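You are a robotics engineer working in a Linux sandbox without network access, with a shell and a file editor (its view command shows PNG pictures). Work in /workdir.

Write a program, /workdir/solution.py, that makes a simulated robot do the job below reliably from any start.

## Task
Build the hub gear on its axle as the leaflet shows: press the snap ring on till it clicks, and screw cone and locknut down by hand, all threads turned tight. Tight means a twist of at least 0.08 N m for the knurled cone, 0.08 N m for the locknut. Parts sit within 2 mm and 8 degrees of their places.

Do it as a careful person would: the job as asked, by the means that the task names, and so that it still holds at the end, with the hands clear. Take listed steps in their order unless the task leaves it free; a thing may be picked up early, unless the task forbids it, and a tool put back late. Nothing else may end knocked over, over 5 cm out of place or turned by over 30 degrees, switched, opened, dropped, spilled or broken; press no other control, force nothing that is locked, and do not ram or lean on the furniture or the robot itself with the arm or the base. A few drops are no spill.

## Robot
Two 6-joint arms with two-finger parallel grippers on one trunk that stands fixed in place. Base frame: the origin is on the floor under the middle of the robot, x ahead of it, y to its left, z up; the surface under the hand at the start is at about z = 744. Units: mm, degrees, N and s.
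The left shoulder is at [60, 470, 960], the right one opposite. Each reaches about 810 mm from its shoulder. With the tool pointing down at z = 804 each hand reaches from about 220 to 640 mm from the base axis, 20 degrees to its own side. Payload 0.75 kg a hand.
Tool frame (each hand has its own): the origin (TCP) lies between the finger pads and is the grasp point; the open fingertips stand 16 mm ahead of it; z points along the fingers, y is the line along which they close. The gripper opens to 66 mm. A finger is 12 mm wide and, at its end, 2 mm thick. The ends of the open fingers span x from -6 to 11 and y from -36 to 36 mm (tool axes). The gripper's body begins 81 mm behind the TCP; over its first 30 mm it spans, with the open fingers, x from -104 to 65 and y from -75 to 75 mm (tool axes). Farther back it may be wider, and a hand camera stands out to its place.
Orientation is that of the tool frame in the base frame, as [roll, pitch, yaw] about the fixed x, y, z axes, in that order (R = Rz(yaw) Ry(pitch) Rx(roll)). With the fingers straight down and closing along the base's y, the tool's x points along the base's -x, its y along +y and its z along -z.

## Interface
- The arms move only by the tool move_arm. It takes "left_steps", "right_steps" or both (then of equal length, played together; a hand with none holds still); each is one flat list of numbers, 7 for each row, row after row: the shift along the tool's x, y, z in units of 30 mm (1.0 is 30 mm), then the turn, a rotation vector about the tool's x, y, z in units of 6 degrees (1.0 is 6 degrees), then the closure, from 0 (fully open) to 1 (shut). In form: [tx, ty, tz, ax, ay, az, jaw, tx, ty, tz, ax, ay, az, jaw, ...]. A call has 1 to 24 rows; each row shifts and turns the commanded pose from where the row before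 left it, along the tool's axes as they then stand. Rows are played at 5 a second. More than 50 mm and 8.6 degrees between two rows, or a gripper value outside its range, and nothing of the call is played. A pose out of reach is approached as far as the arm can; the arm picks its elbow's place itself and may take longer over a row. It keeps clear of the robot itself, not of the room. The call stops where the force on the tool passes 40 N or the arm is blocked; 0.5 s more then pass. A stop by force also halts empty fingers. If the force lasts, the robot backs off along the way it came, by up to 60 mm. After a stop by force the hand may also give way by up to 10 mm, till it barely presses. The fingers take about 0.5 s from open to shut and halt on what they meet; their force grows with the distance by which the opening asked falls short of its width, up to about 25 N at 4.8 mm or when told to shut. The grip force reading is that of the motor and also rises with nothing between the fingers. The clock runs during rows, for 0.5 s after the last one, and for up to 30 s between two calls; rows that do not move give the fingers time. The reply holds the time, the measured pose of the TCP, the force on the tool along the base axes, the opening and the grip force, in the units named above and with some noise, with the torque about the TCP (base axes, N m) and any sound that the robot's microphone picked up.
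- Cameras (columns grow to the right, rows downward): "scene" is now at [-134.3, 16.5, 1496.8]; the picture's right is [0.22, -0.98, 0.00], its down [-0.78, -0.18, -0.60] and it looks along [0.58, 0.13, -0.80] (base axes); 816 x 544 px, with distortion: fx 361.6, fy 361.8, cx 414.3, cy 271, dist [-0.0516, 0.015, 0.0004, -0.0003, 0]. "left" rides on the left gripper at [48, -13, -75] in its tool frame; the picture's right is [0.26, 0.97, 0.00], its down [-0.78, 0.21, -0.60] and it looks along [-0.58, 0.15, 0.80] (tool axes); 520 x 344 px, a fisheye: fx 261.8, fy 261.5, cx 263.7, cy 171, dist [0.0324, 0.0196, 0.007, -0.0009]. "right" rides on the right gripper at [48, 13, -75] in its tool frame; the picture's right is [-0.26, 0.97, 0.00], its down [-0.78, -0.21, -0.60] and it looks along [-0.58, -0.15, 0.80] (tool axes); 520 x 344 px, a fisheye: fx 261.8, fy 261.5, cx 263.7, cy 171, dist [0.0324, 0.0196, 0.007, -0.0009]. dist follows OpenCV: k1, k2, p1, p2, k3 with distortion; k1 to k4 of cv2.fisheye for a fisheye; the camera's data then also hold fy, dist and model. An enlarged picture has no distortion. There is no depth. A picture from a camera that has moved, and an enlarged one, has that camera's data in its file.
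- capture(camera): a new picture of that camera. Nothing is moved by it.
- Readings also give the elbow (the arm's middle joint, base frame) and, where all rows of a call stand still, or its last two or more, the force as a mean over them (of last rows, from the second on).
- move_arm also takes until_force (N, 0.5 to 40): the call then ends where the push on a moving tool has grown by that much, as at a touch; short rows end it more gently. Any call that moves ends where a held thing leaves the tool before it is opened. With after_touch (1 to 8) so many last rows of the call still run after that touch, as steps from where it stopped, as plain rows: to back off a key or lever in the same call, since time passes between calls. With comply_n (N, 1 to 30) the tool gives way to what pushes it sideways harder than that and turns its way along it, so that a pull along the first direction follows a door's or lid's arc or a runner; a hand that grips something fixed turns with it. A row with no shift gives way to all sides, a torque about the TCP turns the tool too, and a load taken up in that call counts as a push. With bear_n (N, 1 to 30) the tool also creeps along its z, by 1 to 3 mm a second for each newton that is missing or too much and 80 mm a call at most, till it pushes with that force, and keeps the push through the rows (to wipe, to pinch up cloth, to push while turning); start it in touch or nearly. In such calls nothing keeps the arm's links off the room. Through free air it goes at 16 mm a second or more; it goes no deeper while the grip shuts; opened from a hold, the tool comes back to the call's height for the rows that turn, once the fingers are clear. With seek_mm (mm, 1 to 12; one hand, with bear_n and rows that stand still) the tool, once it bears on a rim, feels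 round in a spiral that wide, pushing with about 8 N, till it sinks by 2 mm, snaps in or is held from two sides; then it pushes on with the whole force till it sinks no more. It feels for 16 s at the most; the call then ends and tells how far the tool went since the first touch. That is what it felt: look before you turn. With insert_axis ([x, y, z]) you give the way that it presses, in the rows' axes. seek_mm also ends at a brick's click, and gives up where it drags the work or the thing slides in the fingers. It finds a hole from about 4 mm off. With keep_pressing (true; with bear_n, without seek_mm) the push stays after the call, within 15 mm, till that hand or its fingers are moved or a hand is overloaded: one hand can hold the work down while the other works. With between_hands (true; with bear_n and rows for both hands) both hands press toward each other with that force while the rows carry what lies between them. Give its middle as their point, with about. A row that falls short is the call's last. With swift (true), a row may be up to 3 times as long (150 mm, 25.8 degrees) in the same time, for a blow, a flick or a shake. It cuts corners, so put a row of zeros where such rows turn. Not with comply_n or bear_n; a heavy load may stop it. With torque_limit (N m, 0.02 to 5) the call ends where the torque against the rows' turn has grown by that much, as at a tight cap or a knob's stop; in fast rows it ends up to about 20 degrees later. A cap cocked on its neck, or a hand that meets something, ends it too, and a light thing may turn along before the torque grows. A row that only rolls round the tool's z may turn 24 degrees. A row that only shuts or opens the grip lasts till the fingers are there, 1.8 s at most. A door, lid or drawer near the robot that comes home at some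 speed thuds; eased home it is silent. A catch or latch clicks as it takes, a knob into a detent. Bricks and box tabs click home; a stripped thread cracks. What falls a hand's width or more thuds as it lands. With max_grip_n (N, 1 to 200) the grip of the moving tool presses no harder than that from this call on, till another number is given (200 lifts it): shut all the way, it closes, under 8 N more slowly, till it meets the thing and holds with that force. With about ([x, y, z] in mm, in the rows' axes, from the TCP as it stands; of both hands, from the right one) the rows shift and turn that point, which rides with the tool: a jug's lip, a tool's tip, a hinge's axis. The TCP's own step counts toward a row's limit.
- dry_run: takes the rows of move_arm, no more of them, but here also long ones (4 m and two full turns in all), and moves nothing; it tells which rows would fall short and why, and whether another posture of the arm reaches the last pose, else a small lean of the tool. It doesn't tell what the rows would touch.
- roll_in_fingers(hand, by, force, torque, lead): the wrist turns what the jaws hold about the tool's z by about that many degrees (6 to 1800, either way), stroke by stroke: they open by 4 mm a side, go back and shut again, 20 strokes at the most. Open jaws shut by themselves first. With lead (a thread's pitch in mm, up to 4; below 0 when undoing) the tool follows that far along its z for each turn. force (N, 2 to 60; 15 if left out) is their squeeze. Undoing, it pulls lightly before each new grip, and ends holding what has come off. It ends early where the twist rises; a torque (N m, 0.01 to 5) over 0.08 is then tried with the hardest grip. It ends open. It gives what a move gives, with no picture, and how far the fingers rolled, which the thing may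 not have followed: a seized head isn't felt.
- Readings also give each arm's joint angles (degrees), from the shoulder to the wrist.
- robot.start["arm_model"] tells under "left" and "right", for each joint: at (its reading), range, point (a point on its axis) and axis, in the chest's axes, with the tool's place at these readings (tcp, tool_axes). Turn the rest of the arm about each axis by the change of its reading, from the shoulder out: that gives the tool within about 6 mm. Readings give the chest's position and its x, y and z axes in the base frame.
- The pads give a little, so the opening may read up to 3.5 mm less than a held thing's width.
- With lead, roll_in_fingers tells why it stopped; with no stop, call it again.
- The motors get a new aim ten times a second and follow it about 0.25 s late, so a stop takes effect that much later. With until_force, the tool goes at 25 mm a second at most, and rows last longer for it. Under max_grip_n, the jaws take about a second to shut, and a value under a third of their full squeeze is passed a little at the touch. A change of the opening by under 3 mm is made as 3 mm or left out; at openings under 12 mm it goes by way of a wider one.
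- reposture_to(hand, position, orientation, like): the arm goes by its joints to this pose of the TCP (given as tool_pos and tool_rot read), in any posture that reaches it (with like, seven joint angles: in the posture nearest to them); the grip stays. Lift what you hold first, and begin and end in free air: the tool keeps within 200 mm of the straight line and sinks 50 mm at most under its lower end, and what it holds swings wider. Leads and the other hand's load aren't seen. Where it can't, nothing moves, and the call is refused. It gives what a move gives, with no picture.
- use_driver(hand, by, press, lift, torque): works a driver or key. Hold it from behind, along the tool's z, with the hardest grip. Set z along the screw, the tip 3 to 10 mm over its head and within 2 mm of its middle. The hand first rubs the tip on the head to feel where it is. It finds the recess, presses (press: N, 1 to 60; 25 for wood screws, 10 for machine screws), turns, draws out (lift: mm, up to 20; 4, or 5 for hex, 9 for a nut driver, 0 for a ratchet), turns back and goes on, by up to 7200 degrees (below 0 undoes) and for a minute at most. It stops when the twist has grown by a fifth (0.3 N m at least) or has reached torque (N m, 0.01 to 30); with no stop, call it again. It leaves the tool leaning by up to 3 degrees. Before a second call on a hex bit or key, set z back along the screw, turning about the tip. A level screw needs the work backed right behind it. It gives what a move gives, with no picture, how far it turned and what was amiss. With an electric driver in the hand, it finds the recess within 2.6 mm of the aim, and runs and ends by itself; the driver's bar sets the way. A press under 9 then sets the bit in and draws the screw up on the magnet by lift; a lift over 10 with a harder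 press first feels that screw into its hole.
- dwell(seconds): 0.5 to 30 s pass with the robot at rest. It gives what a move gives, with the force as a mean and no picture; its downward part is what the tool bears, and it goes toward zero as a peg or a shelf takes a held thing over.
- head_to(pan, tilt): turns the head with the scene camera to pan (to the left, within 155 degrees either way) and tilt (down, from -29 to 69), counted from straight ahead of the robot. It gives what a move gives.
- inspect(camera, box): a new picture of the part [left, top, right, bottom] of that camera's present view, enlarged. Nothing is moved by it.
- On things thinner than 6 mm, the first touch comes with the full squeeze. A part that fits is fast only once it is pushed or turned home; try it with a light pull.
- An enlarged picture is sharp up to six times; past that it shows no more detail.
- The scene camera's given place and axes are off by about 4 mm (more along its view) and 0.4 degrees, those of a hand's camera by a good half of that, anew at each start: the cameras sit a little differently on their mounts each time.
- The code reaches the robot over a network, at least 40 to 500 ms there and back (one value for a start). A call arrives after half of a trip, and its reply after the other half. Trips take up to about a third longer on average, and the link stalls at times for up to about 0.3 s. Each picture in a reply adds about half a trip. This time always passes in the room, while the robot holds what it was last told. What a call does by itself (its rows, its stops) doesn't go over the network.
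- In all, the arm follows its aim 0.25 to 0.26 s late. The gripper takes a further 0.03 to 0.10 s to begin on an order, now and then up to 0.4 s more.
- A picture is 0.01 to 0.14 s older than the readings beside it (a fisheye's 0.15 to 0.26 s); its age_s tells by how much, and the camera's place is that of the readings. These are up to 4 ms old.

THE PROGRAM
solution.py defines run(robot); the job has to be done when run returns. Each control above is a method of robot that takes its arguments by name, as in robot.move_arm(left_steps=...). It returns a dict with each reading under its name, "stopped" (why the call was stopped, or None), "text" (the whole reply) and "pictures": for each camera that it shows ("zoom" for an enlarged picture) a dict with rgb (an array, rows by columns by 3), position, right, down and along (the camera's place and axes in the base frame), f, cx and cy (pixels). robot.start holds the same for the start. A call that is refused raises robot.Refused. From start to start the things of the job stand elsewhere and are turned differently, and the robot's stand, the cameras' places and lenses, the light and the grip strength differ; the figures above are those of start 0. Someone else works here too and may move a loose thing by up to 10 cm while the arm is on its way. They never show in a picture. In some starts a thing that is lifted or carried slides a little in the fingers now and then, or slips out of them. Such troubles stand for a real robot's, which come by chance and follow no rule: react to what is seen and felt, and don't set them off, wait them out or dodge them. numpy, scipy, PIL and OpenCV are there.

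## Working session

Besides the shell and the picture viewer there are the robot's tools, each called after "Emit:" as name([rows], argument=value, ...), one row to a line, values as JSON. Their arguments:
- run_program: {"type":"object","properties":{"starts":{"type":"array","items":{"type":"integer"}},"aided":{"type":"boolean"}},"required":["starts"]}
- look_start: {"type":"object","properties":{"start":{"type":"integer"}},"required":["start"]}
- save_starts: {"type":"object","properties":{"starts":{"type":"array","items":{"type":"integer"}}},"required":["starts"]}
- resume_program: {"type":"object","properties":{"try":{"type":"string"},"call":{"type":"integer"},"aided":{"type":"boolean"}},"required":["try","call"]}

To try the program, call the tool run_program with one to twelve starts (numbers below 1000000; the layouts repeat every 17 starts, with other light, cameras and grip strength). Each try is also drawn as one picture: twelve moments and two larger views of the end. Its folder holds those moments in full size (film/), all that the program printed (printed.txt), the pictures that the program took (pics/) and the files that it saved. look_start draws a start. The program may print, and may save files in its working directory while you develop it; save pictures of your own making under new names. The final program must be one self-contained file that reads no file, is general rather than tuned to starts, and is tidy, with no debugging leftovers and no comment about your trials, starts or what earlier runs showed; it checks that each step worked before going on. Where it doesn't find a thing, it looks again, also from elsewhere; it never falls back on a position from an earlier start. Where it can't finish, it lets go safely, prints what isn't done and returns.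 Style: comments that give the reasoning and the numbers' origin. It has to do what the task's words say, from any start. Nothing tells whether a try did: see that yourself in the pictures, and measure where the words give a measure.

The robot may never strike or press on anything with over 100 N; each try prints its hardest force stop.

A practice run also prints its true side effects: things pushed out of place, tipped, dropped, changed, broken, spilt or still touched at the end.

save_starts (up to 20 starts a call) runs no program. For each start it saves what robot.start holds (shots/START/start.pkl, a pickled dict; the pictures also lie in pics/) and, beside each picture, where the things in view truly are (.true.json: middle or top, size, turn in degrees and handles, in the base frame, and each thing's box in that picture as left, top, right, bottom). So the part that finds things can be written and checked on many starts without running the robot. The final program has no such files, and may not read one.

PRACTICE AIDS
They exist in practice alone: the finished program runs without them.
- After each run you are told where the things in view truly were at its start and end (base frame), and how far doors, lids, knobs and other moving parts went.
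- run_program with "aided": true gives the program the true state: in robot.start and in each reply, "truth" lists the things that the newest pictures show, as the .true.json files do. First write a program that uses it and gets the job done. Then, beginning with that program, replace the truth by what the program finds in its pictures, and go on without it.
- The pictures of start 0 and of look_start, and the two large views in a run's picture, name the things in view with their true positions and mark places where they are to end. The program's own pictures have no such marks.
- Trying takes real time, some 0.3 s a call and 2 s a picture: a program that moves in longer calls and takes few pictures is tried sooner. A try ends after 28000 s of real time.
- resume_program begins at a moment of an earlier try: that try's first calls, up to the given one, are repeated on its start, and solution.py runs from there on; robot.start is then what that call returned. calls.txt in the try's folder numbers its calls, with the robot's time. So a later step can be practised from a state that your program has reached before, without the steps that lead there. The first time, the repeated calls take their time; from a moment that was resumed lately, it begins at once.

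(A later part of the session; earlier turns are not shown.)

```bash
cd /workdir && ls && wc -l src/*.py && cat src/10_math.py src/30_shapes.py
```

```text
dev
m0.jpg
m0.png
m1.png
pics
runs
shots
solution.py
src
start0
   87 src/10_math.py
  286 src/20_vision.py
  216 src/30_shapes.py
  279 src/40_arm.py
  100 src/50_calibration.py
  132 src/55_finding.py
  139 src/60_bench.py
  145 src/70_survey.py
   92 src/75_planning.py
  245 src/80_handling.py
   94 src/90_job.py
 1815 total
import math
from itertools import permutations

import cv2
import numpy as np
from scipy.optimize import least_squares
from scipy.spatial import ConvexHull
from scipy.spatial.transform import Rotation

# ---------------------------------------------------------------------------------------------
# Frames. Lengths are in mm, angles in degrees; a pose is a 4 x 4 matrix.
# ---------------------------------------------------------------------------------------------

DEG = math.pi / 180
UP = np.array([0.0, 0.0, 1.0])


def rot(vector):
    return cv2.Rodrigues(np.asarray(vector, float) * DEG)[0]


def rotvec(matrix):
    return Rotation.from_matrix(matrix).as_rotvec() / DEG


def rot_y(angle):
    return rot([0, angle, 0])


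def rot_z(angle):
    return rot([0, 0, angle])


def pose(position=(0, 0, 0), rotation=None):
    T = np.eye(4)
    T[:3, 3] = position
    if rotation is not None:
        T[:3, :3] = rotation
    return T


def inverse(T):
    return pose(-T[:3, :3].T @ T[:3, 3], T[:3, :3].T)


def apply(T, points):
    return np.asarray(points, float) @ T[:3, :3].T + T[:3, 3]


def shifted(T, shift):
    return pose(T[:3, 3] + shift, T[:3, :3])


def turned(T, vector, about):
    """T turned by a rotation vector (base axes) about a point."""
    R = rot(vector)
    return pose(about + R @ (T[:3, 3] - about), R @ T[:3, :3])


def unit(v):
    return v / (np.linalg.norm(v, axis=-1, keepdims=True) + 1e-12)


def norm(v):
    return float(np.linalg.norm(v))


def wrap(angle, period=360.0):
    return (angle + period / 2) % period - period / 2


def heading(v):
    return math.atan2(v[1], v[0]) / DEG


def polar(radius, angle, z=0.0):
    return np.array([radius * math.cos(angle * DEG), radius * math.sin(angle * DEG), z])


def lean_of(T):
    return math.acos(np.clip(T[2, 2], -1, 1)) / DEG


def yaw_of(T):
    return math.atan2(T[1, 0] - T[0, 1], T[0, 0] + T[1, 1]) / DEG


# ---------------------------------------------------------------------------------------------
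# The kit. Sizes were measured in calibrated close-ups. A part's frame has its origin in the
# middle of its underside and z along its axis.
# ---------------------------------------------------------------------------------------------

AXLE_TOP, AXLE_RADIUS, SUN_TOP = 116.0, 4.75, 54.4
PIN_CIRCLE = 16.9
PAWL = np.array([(7.47, -3.32), (7.47, -0.62), (-4.4, 3.22), (-7.38, 1.98), (-7.38, -2.06), (-5.44, -3.32)])
POCKET = np.array([(7.8, 13.77), (7.8, 17.0), (-4.5, 21.0), (-7.81, 19.58), (-7.81, 15.21), (-5.64, 13.77)])
POCKET_RADIUS = 17.45        # where the pawl's outline has equal play on all sides of the pocket
PLATE, SHAFT, END = 1, 2, 3  # tags: the base plate, the shaft with the sun, the axle's threaded end


def rectangle(a, b):
    return np.array([[a, b], [-a, b], [-a, -b], [a, -b]], float)


def teeth(count, root, tip, root_width, tip_width, phase=0.0):
    corners = ((root, -root_width), (tip, -tip_width), (tip, tip_width), (root, root_width))
    return np.array([polar(r, phase + k * 360 / count + w / 2 / r / DEG)[:2]
                     for k in range(count) for r, w in corners])


def axle_shape():
    s = Shape().outline(rectangle(31.75, 31.75), 3.8, PLATE, 2).prism(rectangle(31.75, 31.75), 0, 3.8)
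    s.outline(rectangle(13.9, 17.8), 24, PLATE, 2).prism(rectangle(13.9, 17.8), 0, 24)
    for corner in rectangle(25, 25):
        s.circle(3.96, 4.86, corner, PLATE)
    s.circle(13.05, 25.5, tag=PLATE).tube(0, 13.05, 24, 25.5)
    s.barrel(9.35, 27, 43, tag=SHAFT).tube(0, 9.35, 24, 44).tube(0, 8.5, 44, SUN_TOP)
    s.barrel(4.69, 57, 94, tag=SHAFT).tube(0, 4.69, 44, AXLE_TOP - 0.9)
    return s.circle(4.07, AXLE_TOP, tag=END, step=0.6).barrel(4.73, 97, 114, tag=END)


def cage_shape():
    s = Shape().circle(15.35, 5).circle(9.63, 5).circle(15.35, 1.46).circle(9.63, 1.46).tube(9.63, 15.35, 1.46, 5)
    for k in range(10):
        s.circle(2.27, 5, polar(12.5, 36 * k)[:2], tag=1)
    return s


def carrier_shape():
    s = Shape().circle(29, 9.7).circle(9.74, 10).circle(29, 0.5).barrel(29, 1, 9).tube(9.74, 29, 0.5, 10)
    for k in range(3):
        s.circle(3.13, 10, polar(PIN_CIRCLE, 90 + 120 * k)[:2], step=0.5)
    return s


def pin_shape():
    return Shape().circle(2.1, 20).circle(3, 19).circle(3, 1).barrel(3, 1, 19).tube(0, 3, 1, 19).tube(0, 2.1, 0, 20)


def planet_shape():
    s = Shape().circle(3.79, 10, step=0.5).circle(3.17, 9.37).tube(3.17, 8.4, 0, 9.37).tube(3.79, 7.3, 0, 10)
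    return s.outline(teeth(21, 7.38, 8.46, 1.66, 1.3), 10, tag=1, step=0.6).barrel(9.0, 1, 9, tag=1)


def gear_ring_shape():
    s = Shape().circle(29, 17).circle(29, 0.5).barrel(29, 1, 16).circle(24, 22).circle(24, 17)
    s.circle(11.3, 22).circle(11.3, 17).circle(5.92, 17).tube(5.92, 29, 0.5, 17).tube(11.3, 24, 10, 22)
    return s.outline(POCKET, 22, step=0.5).outline(-POCKET, 22, step=0.5)


def pawl_shape():
    s = Shape().outline(PAWL, 13, step=0.5).outline(PAWL, 0.9, step=0.8).prism(PAWL, 0.9, 13)
    for x, y in PAWL:
        s.line([x, y, 1], [x, y, 12.5])
    return s


def clutch_shape():
    s = Shape().circle(4.94, 12, step=0.6).circle(11, 0.86).barrel(11, 1, 8).tube(4.94, 11, 0.86, 8).tube(4.94, 7.5, 0, 12)
    for a in range(0, 360, 90):
        R = rot_z(a)
        s.circle(11, 12, span=(a - 15, a + 15), step=0.6).circle(7.5, 12, span=(a + 26, a + 64), step=0.6)
        s.circle(11, 8.05, span=(a + 18, a + 72), step=0.6)
        s.prism([(R @ [x, y, 0])[:2] for x in (6, 10.5) for y in (-3.17, 3.17)], 1, 12)
        for y in (-3.17, 3.17):
            s.line(R @ [7, y, 12], R @ [10.5, y, 12], step=0.5).line(R @ [10.53, y, 12], R @ [10.53, y, 8.2], step=0.7)
    return s


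def ball_ring_shape():
    s = Shape().circle(29, 15.8).circle(29, 0.5).barrel(29, 1, 15).circle(21, 18).circle(16.5, 18)
    return s.circle(16.1, 15).circle(9.55, 15).tube(9.55, 29, 0.5, 15).tube(16.5, 21, 10, 18)


def driver_shape():
    s = Shape().circle(4.92, 22, step=0.6).circle(21, 12).circle(21, 8).barrel(17.2, 12.5, 20.5)
    s.tube(4.9, 21, 8, 12).tube(4.9, 15, 0, 22).tube(4.9, 17.2, 12, 21)
    for a in (90, 210, 330):
        R = rot_z(a)
        s.circle(16.3, 22, span=(a + 13, a + 107)).circle(17.2, 21.1, span=(a + 13, a + 107))
        s.circle(17.2, 12, span=(a + 13, a + 107)).line(R @ [15.05, -3.25, 22], R @ [15.05, 3.25, 22], step=0.4)
        for y in (-3.25, 3.25):
            s.line(R @ [15.05, y, 22], R @ [15.95, y, 22], step=0.3).line(R @ [16.92, y, 21], R @ [16.92, y, 12.5], step=0.8)
    return s


def dust_ring_shape():
    return Shape().circle(27, 3).circle(17.34, 3).circle(27, 0).tube(17.34, 27, 0, 3)


def sprocket_shape():
    s = Shape().tube(17.31, 22.36, 0, 3)
    for k in range(13):
        R, between = rot_z(180 + k * 360 / 13), rot_z(180 + (k + 0.5) * 360 / 13)
        s.line(R @ [28.8, -1.8, 3], R @ [28.8, 1.8, 3], step=0.8).line(between @ [22.36, -0.8, 3], between @ [22.36, 0.8, 3])
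        s.prism([(R @ [x, side * y, 0])[:2] for x, y in ((22, 2.9), (28.8, 1.8)) for side in (-1, 1)], 0, 3)
        for side in (-1, 1):
            s.line(R @ [28.8, side * 1.8, 3], R @ [24.44, side * 2.5, 3], step=0.8)
    for a in (90, 210, 330):
        R = rot_z(a)
        s.circle(17.31, 3, span=(a + 10, a + 110)).line(R @ [15.24, -2.73, 3], R @ [15.24, 2.73, 3], step=0.3)
        for y in (-2.73, 2.73):
            s.line(R @ [15.24, y, 3], R @ [17, y, 3], step=0.3)
    return s


def snap_ring_shape():
    return Shape().circle(20.33, 1.25).circle(17.74, 1.25).tube(18.2, 19.9, 0.3, 2.2)


def cone_shape():
    s = Shape().circle(11.8, 8).circle(5.36, 8, step=0.6).circle(4.95, 7.56)
    return s.circle(12.1, 0.4).barrel(12.15, 1, 7).tube(4.95, 11.8, 0.4, 7.56).tube(5.36, 11.8, 0.4, 8)


def nut_shape():
    corners = np.array([polar(9.82, 60 * k)[:2] for k in range(6)])
    s = Shape().circle(5.73, 8, step=0.6).circle(4.95, 7.25).outline(corners, 0.4).tube(4.95, 8.5, 0.4, 7.25)
    for k, (x, y) in enumerate(corners):
        R = rot_z(60 * k + 30)
        s.line([x, y, 1], [x, y, 7], step=0.7).line(R @ [8.5, -2.3, 8], R @ [8.5, 2.3, 8], step=0.5)
        s.circle(8.82, 8, span=(60 * k - 13, 60 * k + 13), step=0.6)
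        s.prism([(R @ [u, v, 0])[:2] for u, v in ((6, 3.4), (6, -3.4), (8.5, 4.9), (8.5, -4.9))], 0.4, 7.3)
    return s


def all_round(width, count=60, first=0.0):
    """Grips on a part: the hand's bearing in the part's frame, the width, and the point gripped."""
    return [(first + k * 360 / count, width, (0, 0)) for k in range(count)]


class Kind:
    """A kind of part.
    period: its look repeats every so many degrees about its axis (0: it is round).
    turn: it may be built in turned by any multiple of this.
    face: the ring (inner radius, outer radius, height) that shows its tone from above.
    tip: how high over its underside the fingers end when they hold it.
    posts: upright cylinders (x, y, radius, top) that hold it, for keeping clear of it."""

    def __init__(self, name, count, shape, radius, height, period, turn, tone, face, tip, grips, posts=None):
        self.name, self.count, self.shape, self.radius, self.height = name, count, shape, radius, height
        self.period, self.turn, self.tone, self.face, self.tip, self.grips = period, turn, tone, face, tip, grips
        self.posts = np.array(posts or [(0, 0, radius, height)], float)
        bore = min([tube[0] for tube in shape.tubes], default=0)
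        self.rims = np.array([polar(r, a, z) for r in (radius, bore) for z in (0, height) for a in range(0, 360, 15)])


AXLE = axle_shape()
CAGE = Kind("ball cage", 2, cage_shape(), 15.4, 6, 36, 36, "brass", (10, 15, 5), 2.2, all_round(30.7))
CARRIER = Kind("planet carrier", 1, carrier_shape(), 29, 10, 120, 120, "black", (11, 28, 10), 3.5, all_round(58))
PIN = Kind("planet pin", 3, pin_shape(), 3, 20, 0, 6, "steel", (0, 2.6, 20), 13.5, all_round(6))
PLANET = Kind("planet gear", 3, planet_shape(), 9.1, 10, 360 / 21, 6, "steel", (4, 8, 10), 4, all_round(17))
GEAR_RING = Kind("gear ring", 1, gear_ring_shape(), 29, 22, 180, 180, "blue", (12, 28, 19), 9, all_round(58),
                 [(0, 0, 29, 17), (0, 0, 24, 22)])
# A pawl is held by its ends or, only to be laid elsewhere, by its sides.
PAWL_KIND = Kind("pawl", 2, pawl_shape(), 8.2, 13, 360, 360, "black", (0, 4, 8), 8.5,
                 [(0, 6.5, (-3, -0.1)), (90, 14.85, (0, -1.3)), (180, 6.5, (-3, -0.1)), (270, 14.85, (0, -1.3))],
                 [(-4.3, -0.1, 3.7, 13), (0, -0.8, 3.2, 13), (5, -1.7, 3, 13)])
CLUTCH = Kind("bronze clutch", 1, clutch_shape(), 11, 12, 90, 90, "bronze", (5.5, 10.5, 10), 5.5, all_round(22))
BALL_RING = Kind("ball ring", 1, ball_ring_shape(), 29, 18, 0, 6, "steel", (11, 28, 16), 8, all_round(58),
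                 [(0, 0, 29, 16), (0, 0, 21, 18)])
DRIVER = Kind("sprocket driver", 1, driver_shape(), 21, 22, 120, 120, "steel", (6, 17, 21), 15, all_round(34.4),
              [(0, 0, 21, 12), (0, 0, 17.2, 22)])
DUST_RING = Kind("dust ring", 1, dust_ring_shape(), 27, 3, 0, 6, "black", (18, 26.5, 3), 0, all_round(54))
# With 13 teeth, each finger meets a tooth only where the grip lies a quarter of a pitch off one.
SPROCKET = Kind("three-lug sprocket", 1, sprocket_shape(), 28.8, 3, 360, 120, "steel", (17.5, 24, 3), 0,
                all_round(57.4, 26, 90 + 90 / 13))
SNAP_RING = Kind("snap ring", 1, snap_ring_shape(), 20.3, 2.5, 0, 360, "brass", (17.8, 20.2, 2), -0.5, all_round(40.6))
CONE = Kind("knurled cone", 1, cone_shape(), 12.2, 8, 0, 6, "blue", (5.5, 11.8, 8), 2.5, all_round(24.3))
NUT = Kind("locknut", 1, nut_shape(), 9.8, 8, 60, 60, "steel", (5.7, 8.8, 8), 2.5, all_round(17, 6))
KINDS = (CAGE, CARRIER, PIN, PLANET, GEAR_RING, PAWL_KIND, CLUTCH, BALL_RING, DRIVER, DUST_RING, SPROCKET,
         SNAP_RING, CONE, NUT)

# The kit's mat is one piece with the axle stand and the pegs that parts are laid out on. In the
# axle's frame: its extent in x and y, and for each peg the kind it is for, x, y, the radius and
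# height of its seat, and the radius and height of its stub.
MAT = ((-183, 143), (-197, 197))
PEGS = [(CAGE, -98, 168, 13.5, 6, 9.3, 9), (CAGE, -98, 105, 13.5, 6, 9.3, 9), (CARRIER, -23, 118, 14, 4, 9.3, 9),
        (PIN, -160, 170, 8.5, 4, 0, 0), (PIN, -160, 127, 8.5, 4, 0, 0), (PIN, -160, 83.5, 8.5, 4, 0, 0),
        (PLANET, -161, 32, 6.3, 4, 2.7, 9), (PLANET, -161, -18, 6.3, 4, 2.7, 9), (PLANET, -161, -68, 6.3, 4, 2.7, 9),
        (CLUTCH, -98, 41.5, 8, 4, 4.3, 9), (CONE, -98, -22, 9, 4, 4.3, 9), (NUT, -98, -84, 7, 4, 4.3, 9),
        (DRIVER, -26, -112, 8.5, 4, 4.3, 12), (DUST_RING, 59, -165, 21, 8, 16.8, 11),
        (SPROCKET, 105, -70, 21, 9.5, 14.7, 12.5), (SNAP_RING, -98, -160, 18, 9.7, 17.2, 12)]

PADS = np.array([2.75, 0.0, 16.0])  # midway between the middles of the 10 mm wide fingertips (tool frame)


def fingers_shape(width):
    """Both fingers at this opening, with the edges that their own camera shows cleanly. They are
    toed in by 5.5 degrees, so they grip with their very ends."""
    s = Shape()
    inner = width / 2 - 0.43 + 0.3 * (66 - width) / 46
    for side in (-1, 1):
        end, middle, root = (np.array([[x, side * (inner + y), z] for x, y in corners]) for z, corners in (
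            (16, ((-2.25, 0), (7.75, 0), (7.75, 1), (-2.25, 1))),
            (-30, ((-18.5, 4.4), (22.9, 4.4), (16.5, 22.4), (-18.5, 19.4))),
            (-50, ((-25, 6.4), (33, 6.4), (27, 28), (-25, 28)))))
        s.block(np.vstack([end, middle])).block(np.vstack([middle, root])).line(end[0], end[1], step=0.5)
        for k in (0, 2):
            s.line(end[k], end[k] + 0.8 * (middle[k] - end[k]), step=0.7)
    return s
```

```bash
cd /workdir && cat src/40_arm.py
```

```text
# ---------------------------------------------------------------------------------------------
# The arms. Link lengths and joint ranges are those of robot.start["arm_model"]. Joints are
# counted waist, shoulder, elbow, forearm roll, wrist pitch, wrist roll, as for the right arm.
# ---------------------------------------------------------------------------------------------

UPPER_ARM, FOREARM, HAND, CRANK = 305.85, 300.0, 199.8, 11.228
SHOULDERS = {"left": np.array([60.0, 470.0, 960.0]), "right": np.array([60.0, -470.0, 960.0])}
OPENING = 66.0
RUN_UP = 27.0  # a fine approach begins so far over its goal
# By how much each joint trails its aim, whichever way it moves; refined while the arm works.
FRICTION = np.array([0.2, 0.75, 0.4, 0.06, 0.06, 0.2])
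STIFFNESS = np.array([50, 290, 250, 11, 42, 11])  # N m/rad, from how far the joints give under a push


def forward(side, q):
    fore = rot_z(q[0]) @ rot_y(q[1] + q[2])
    wrist = SHOULDERS[side] + rot_z(q[0]) @ rot_y(q[1] + CRANK)[:, 2] * UPPER_ARM + fore[:, 2] * FOREARM
    R = fore @ rot_z(q[3]) @ rot_y(q[4]) @ rot_z(q[5])
    return pose(wrist + HAND * R[:, 2], R)


def joints(side, T):
    """The elbow-up joint angles for one tool pose or many; NaN where it is out of reach."""
    x, y, z = np.moveaxis(T[..., :3, 3] - HAND * T[..., :3, 2] - SHOULDERS[side], -1, 0)
    cosine = (x * x + y * y + z * z - UPPER_ARM ** 2 - FOREARM ** 2) / (2 * UPPER_ARM * FOREARM)
    bend, waist = np.arccos(np.where(np.abs(cosine) > 1, np.nan, cosine)), np.arctan2(y, x)
    upper = np.arctan2(np.hypot(x, y), z) - np.arctan2(FOREARM * np.sin(bend), UPPER_ARM + FOREARM * cosine)
    cw, sw, cp, sp = (f(a)[..., None] for a in (waist, upper + bend) for f in (np.cos, np.sin))
    out, across, up = cw * T[..., 0, :3] + sw * T[..., 1, :3], cw * T[..., 1, :3] - sw * T[..., 0, :3], T[..., 2, :3]
    down, along = cp * out - sp * up, sp * out + cp * up  # the tool's axes as the forearm sees them
    return np.stack([waist, upper - CRANK * DEG, bend + CRANK * DEG, np.arctan2(across[..., 2], down[..., 2]),
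                     np.arccos(np.clip(along[..., 2], -1, 1)), np.arctan2(along[..., 1], -along[..., 0])], -1) / DEG


def room(q):
    """Degrees left to the nearest joint limit. The elbow stays bent, so that it can still correct,
    and the wrist stays off its singular straight pose."""
    low, high = np.array([-170, -100, 22, -165, 15, -168]), np.array([170, 67, 170, 165, 120, 168])
    return np.nan_to_num(np.minimum(q - low, high - q).min(-1), nan=-1.0)


def loads(q):
    """The levers that gravity has on the shoulder, elbow and wrist pitch, each about 1 at most."""
    fore = rot_y(q[1] + q[2])
    hand = (fore @ rot_z(q[3]) @ rot_y(q[4]))
    wrist = hand[1, 1] * hand[0, 2] - hand[0, 1] * hand[1, 2]
    elbow = fore[0, 2] + 0.25 * hand[0, 2]
    return np.array([0, 0.6 * math.sin((q[1] + CRANK) * DEG) + 0.4 * elbow, elbow,
                     fore[1, 2] * hand[0, 2] - fore[0, 2] * hand[1, 2], wrist, 0])


def to_pixels(picture, points):
    """Where points, given in the camera's own axes, fall in its plain picture."""
    x, y, z = np.asarray(points, float).T
    k = picture["dist"]
    if picture.get("model") == "fisheye":
        t = np.arctan2(np.hypot(x, y), z)
        stretch = t * (1 + k[0] * t ** 2 + k[1] * t ** 4 + k[2] * t ** 6 + k[3] * t ** 8) / (np.hypot(x, y) + 1e-9)
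    else:
        r2 = (x * x + y * y) / z ** 2
        stretch = (1 + k[0] * r2 + k[1] * r2 ** 2) / z
    return np.stack([picture["f"] * x * stretch + picture["cx"], picture["f"] * y * stretch + picture["cy"]], 1)


def box_around(picture, camera, points, margin):
    """The box of the plain picture that holds these points with a margin (mm), or None."""
    local = apply(inverse(camera), np.atleast_2d(points))
    if local[:, 2].min() < 15:
        return None
    pixels = to_pixels(picture, np.vstack([local + margin * np.array(d) for d in
                                           ((1, 0, 0), (-1, 0, 0), (0, 1, 0), (0, -1, 0))]))
    size = np.array(picture["rgb"].shape[1::-1])
    low, high = np.clip(pixels.min(0), 0, size), np.clip(pixels.max(0), 0, size)
    return [int(round(v)) for v in (*low, *high)] if (high - low).min() > 10 else None


class Trouble(Exception):
    """A step did not work out."""


class Arm:
    """One arm. Its poses are true ones: the readings, corrected by the calibration. The joints are
    soft, so each aim is set ahead by the sag and the friction that the joint will trail by."""

    def __init__(self, robot, side):
        self.robot, self.side = robot, side
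        self.lens = robot.start["pictures"][side]
        model = robot.start["arm_model"][side]
        start = pose(robot.start[side + "_tool_pos"], np.array(model["tool_axes"]).T)
        self.given_mount = inverse(start) @ camera_pose(self.lens)
        self.errors = np.zeros(15)  # joint offsets (6), flex under gravity (3), camera mount (6)
        self.trail = np.stack([np.zeros(6), FRICTION], 1)
        self.doubt = np.tile(np.diag([0.2, 0.1]) ** 2, (6, 1, 1))
        self.opening = OPENING
        self.part = self.held = None  # what it holds, and that thing's pose in the tool frame
        self.rest_pose = pose([300, 0.92 * SHOULDERS[side][1], 1010], rot_y(180))
        self.read(robot.start)
        self.restart()

    def read(self, reply):
        self.reply = reply
        R = Rotation.from_euler("xyz", reply[self.side + "_tool_rot"], degrees=True).as_matrix()
        q = joints(self.side, pose(reply[self.side + "_tool_pos"], R))
        self.q = self.q if np.isnan(q).any() else q
        self.width = reply[self.side + "_gripper_width"]

    def bend(self, q, errors=None):
        errors = self.errors if errors is None else errors
        return errors[:6] + loads(q) * [0, errors[6], errors[7], errors[8], errors[8], 0]

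    def mount(self, errors=None):
        errors = self.errors if errors is None else errors
        return self.given_mount @ pose(errors[9:12], rot(errors[12:15]))

    def true_pose(self, q, errors=None):
        return forward(self.side, q + self.bend(q, errors))

    @property
    def tool(self):
        return self.true_pose(self.q)

    @property
    def camera(self):
        return self.tool @ self.mount()

    def fingers(self, grow):
        """The fingers as a hider. Their pads give, so on a part they stand wider than they read."""
        return fingers_shape(self.width + 1.3 * (self.part is not None)), self.tool, grow

    def outline(self, width):
        """Points on the hand and on what it holds (tool frame)."""
        points = hand_points(width)
        return points if self.part is None else np.vstack([points, apply(self.held, self.part.kind.rims)])

    def readings_for(self, T):
        q = joints(self.side, T)
        return q - self.bend(q - self.bend(q))

    def sag(self, q):
        return loads(q) * [0, 1.5, 0.5, 0.0, 0.0, 0] + self.trail[:, 0]

    def learn(self, before):
        """A Kalman step on the sag and the friction of each joint that has just moved freely. The
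        robot's own inverse kinematics scatters the joints by 0.05 to 0.2 degrees."""
        miss = self.q - self.want
        for j, scatter in enumerate((0.05, 0.12, 0.2, 0.12, 0.2, 0.15)):
            moved = (self.q[j] - before[j]) * self.way[j]
            if moved > 0.4:
                h = np.array([1.0, -self.way[j]])
                P = self.doubt[j] + np.diag([0.01 + 0.002 * min(moved, 20), 0.003]) ** 2
                gain = P @ h / (h @ P @ h + scatter ** 2)
                self.trail[j] += gain * np.clip(miss[j], -0.6, 0.6)
                self.doubt[j] = P - np.outer(gain, h @ P)

    def rates(self, q, point):
        """By how many mm a point of the tool moves for a degree of each joint."""
        here = apply(self.true_pose(q), point)
        return np.stack([apply(self.true_pose(q + 0.1 * e), point) - here for e in np.eye(6)], 1) / 0.1

    def send(self, aims, opening=None, rest=0, **options):
        """Run the motors' aim through these poses, then rest for so many rows."""
        self.opening = self.opening if opening is None else opening
        rows = []
        for aim in aims:
            whole = pose_step(aim, self.aim)
            for left in range(int(max(norm(whole[:3]) / 49, norm(whole[3:]) / 8.4)) + 1, 0, -1):
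                # The robot rounds each row to 0.1 mm and 0.01 degrees; so is it here, to keep count.
                step = pose_step(inverse(self.aim) @ aim, np.eye(4)) / left
                shift, turn = step[:3].round(1), step[3:].round(2)
                rows.append([*(shift / 30), *(turn / 6)])
                self.aim = self.aim @ pose(shift, rot(turn))
        rows += [[0.0] * 6] * rest
        closure = float(np.clip(1 - self.opening / OPENING, 0, 1))
        for k in range(0, len(rows), 24):
            steps = [float(v) for row in rows[k:k + 24] for v in (*row, closure)]
            self.read(self.robot.move_arm(**{self.side + "_steps": steps}, **options))
            if self.reply["stopped"]:
                print('STOPPED', self.reply["stopped"], self.reply["text"][:300])  #dbg
                self.restart()
                raise Trouble(f"the {self.side} arm was stopped: {self.reply['stopped']}")

    def lead(self, q):
        """The aim that brings the joints from where they were last wanted to these readings."""
        # A waist that is to stay gets no lead, or it would creep on.
        moving = np.abs(q - self.want) > [0.06, 0.01, 0.01, 0.01, 0.01, 0.01]
        self.way, self.want = np.where(moving, np.sign(q - self.want), self.way * [0, 1, 1, 1, 1, 1]), q
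        return forward(self.side, q - self.sag(q) + self.trail[:, 1] * self.way)

    def restart(self):
        """After a move that the robot led itself, its aim is only roughly known."""
        self.want, self.way = self.q, np.zeros(6)
        self.aim = forward(self.side, self.q - self.sag(self.q))

    def room(self, T):
        return room(joints(self.side, T))

    @property
    def wanted(self):
        return self.true_pose(self.want)

    def line(self, goal, start=None, step=30.0):
        """Joint readings along a straight line."""
        start = self.wanted if start is None else start
        way = pose_step(goal, start)
        count = int(max(norm(way[:3]) / step, norm(way[3:]) / 6)) + 1
        return [self.readings_for(stepped(start, way * (k + 1) / count)) for k in range(count)]

    def go(self, path, opening=None, rest=1):
        """Move through a list of joint readings, one a row."""
        if np.isnan(path).any():
            raise Trouble("a pose is out of reach")
        before = self.q
        self.send([self.lead(q) for q in path], opening, rest)
        self.learn(before)

    def jump(self, T):
        """Go by the joints to a pose in free air. This also makes the aim exactly known again."""
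        self.aim = self.lead(self.readings_for(T))
        rpy = Rotation.from_matrix(self.aim[:3, :3]).as_euler("xyz", degrees=True)
        self.read(self.robot.reposture_to(hand=self.side, position=self.aim[:3, 3].tolist(), orientation=rpy.tolist()))

    def rise(self, height, rest=1):
        self.go(self.line(shifted(self.wanted, height * UP), step=8), rest=rest)

    def shift(self, way):
        self.send([shifted(self.aim, way)])
        self.want = self.q

    def slants(self, goal):
        """Lines over a goal, nearly upright, each with how poorly the arm follows it. A joint that
        stops sticks in its friction and no longer answers to corrections, so the waist has to keep
        turning, and the elbow about as fast as the shoulder."""
        q = self.readings_for(goal)
        out, across = polar(1, q[0]), polar(1, q[0] + 90)
        per_out, per_up = (q - self.readings_for(shifted(goal, -e)) for e in (out, UP))
        best = np.clip(-(per_up[2] - 0.9 * per_up[1]) / (per_out[2] - 0.9 * per_out[1]), -0.22, 0.22)
        lines = [(UP + share * best * out + side * across, 8 * (1 - share) * abs(best) + 8 * (0.14 - abs(side)))
                 for share in (1, 0.5, 0) for side in (0.14, -0.14, 0.07, -0.07)]
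        return [(line, cost + 100 * (self.room(shifted(goal, RUN_UP * line)) < -0.9)) for line, cost in lines]

    def approach(self, goal, point, line, beyond=0.0):
        """Bring a point of the tool down a line to where it is in the goal pose, to about 0.3 mm.
        Each new orientation lands the hand up to a mm off, so the last steps are plain shifts, long
        enough to keep the joints sliding. About 0.7 of a miss carries over to the next step."""
        target = apply(goal, point)
        for redo in range(3):
            top = shifted(goal, RUN_UP * line)
            if norm(apply(self.wanted, point) - apply(top, point)) > 1:
                self.go(self.line(top, step=10.0), rest=0)
            self.go([self.readings_for(shifted(goal, 18 * line))])
            mended = np.zeros(3)
            trace = []  #dbg
            axes = np.array([polar(1, self.q[0]), polar(1, self.q[0] + 90), UP])  #dbg
            for height, lower in ((18, 12), (12, 6), (6, -beyond)):
                miss = apply(self.tool, point) - target - height * line
                trace.append((axes @ miss).round(1))  #dbg
                if height == 6 and norm(miss[:2]) > 1.2 and redo < 2:
                    break
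                step = np.clip(0.75 * miss - 0.1 * mended * [1, 1, 0], -4, 4)
                mended += step
                self.shift((max(lower, 0) - height) * line + min(lower, 0) * UP - step)
            else:
                print('    approach', *trace, (axes @ (apply(self.tool, point) - target + beyond * UP)).round(1), 'elbow', round(self.q[2]), axes @ line)  #dbg
                return
            print('    redo', *trace)  #dbg

    def look(self, points, margin):
        """An enlarged picture of what lies around these points, or None if they are out of view."""
        box = box_around(self.lens, self.camera, points, margin)
        if box is None:
            return None
        picture = self.robot.inspect(camera=self.side, box=box)["pictures"]["zoom"]
        q = joints(self.side, camera_pose(picture) @ inverse(self.given_mount))
        self.q = self.q if np.isnan(q).any() else q
        view = View(picture, self.camera)
        view.arm, view.q = self, self.q
        return view
```

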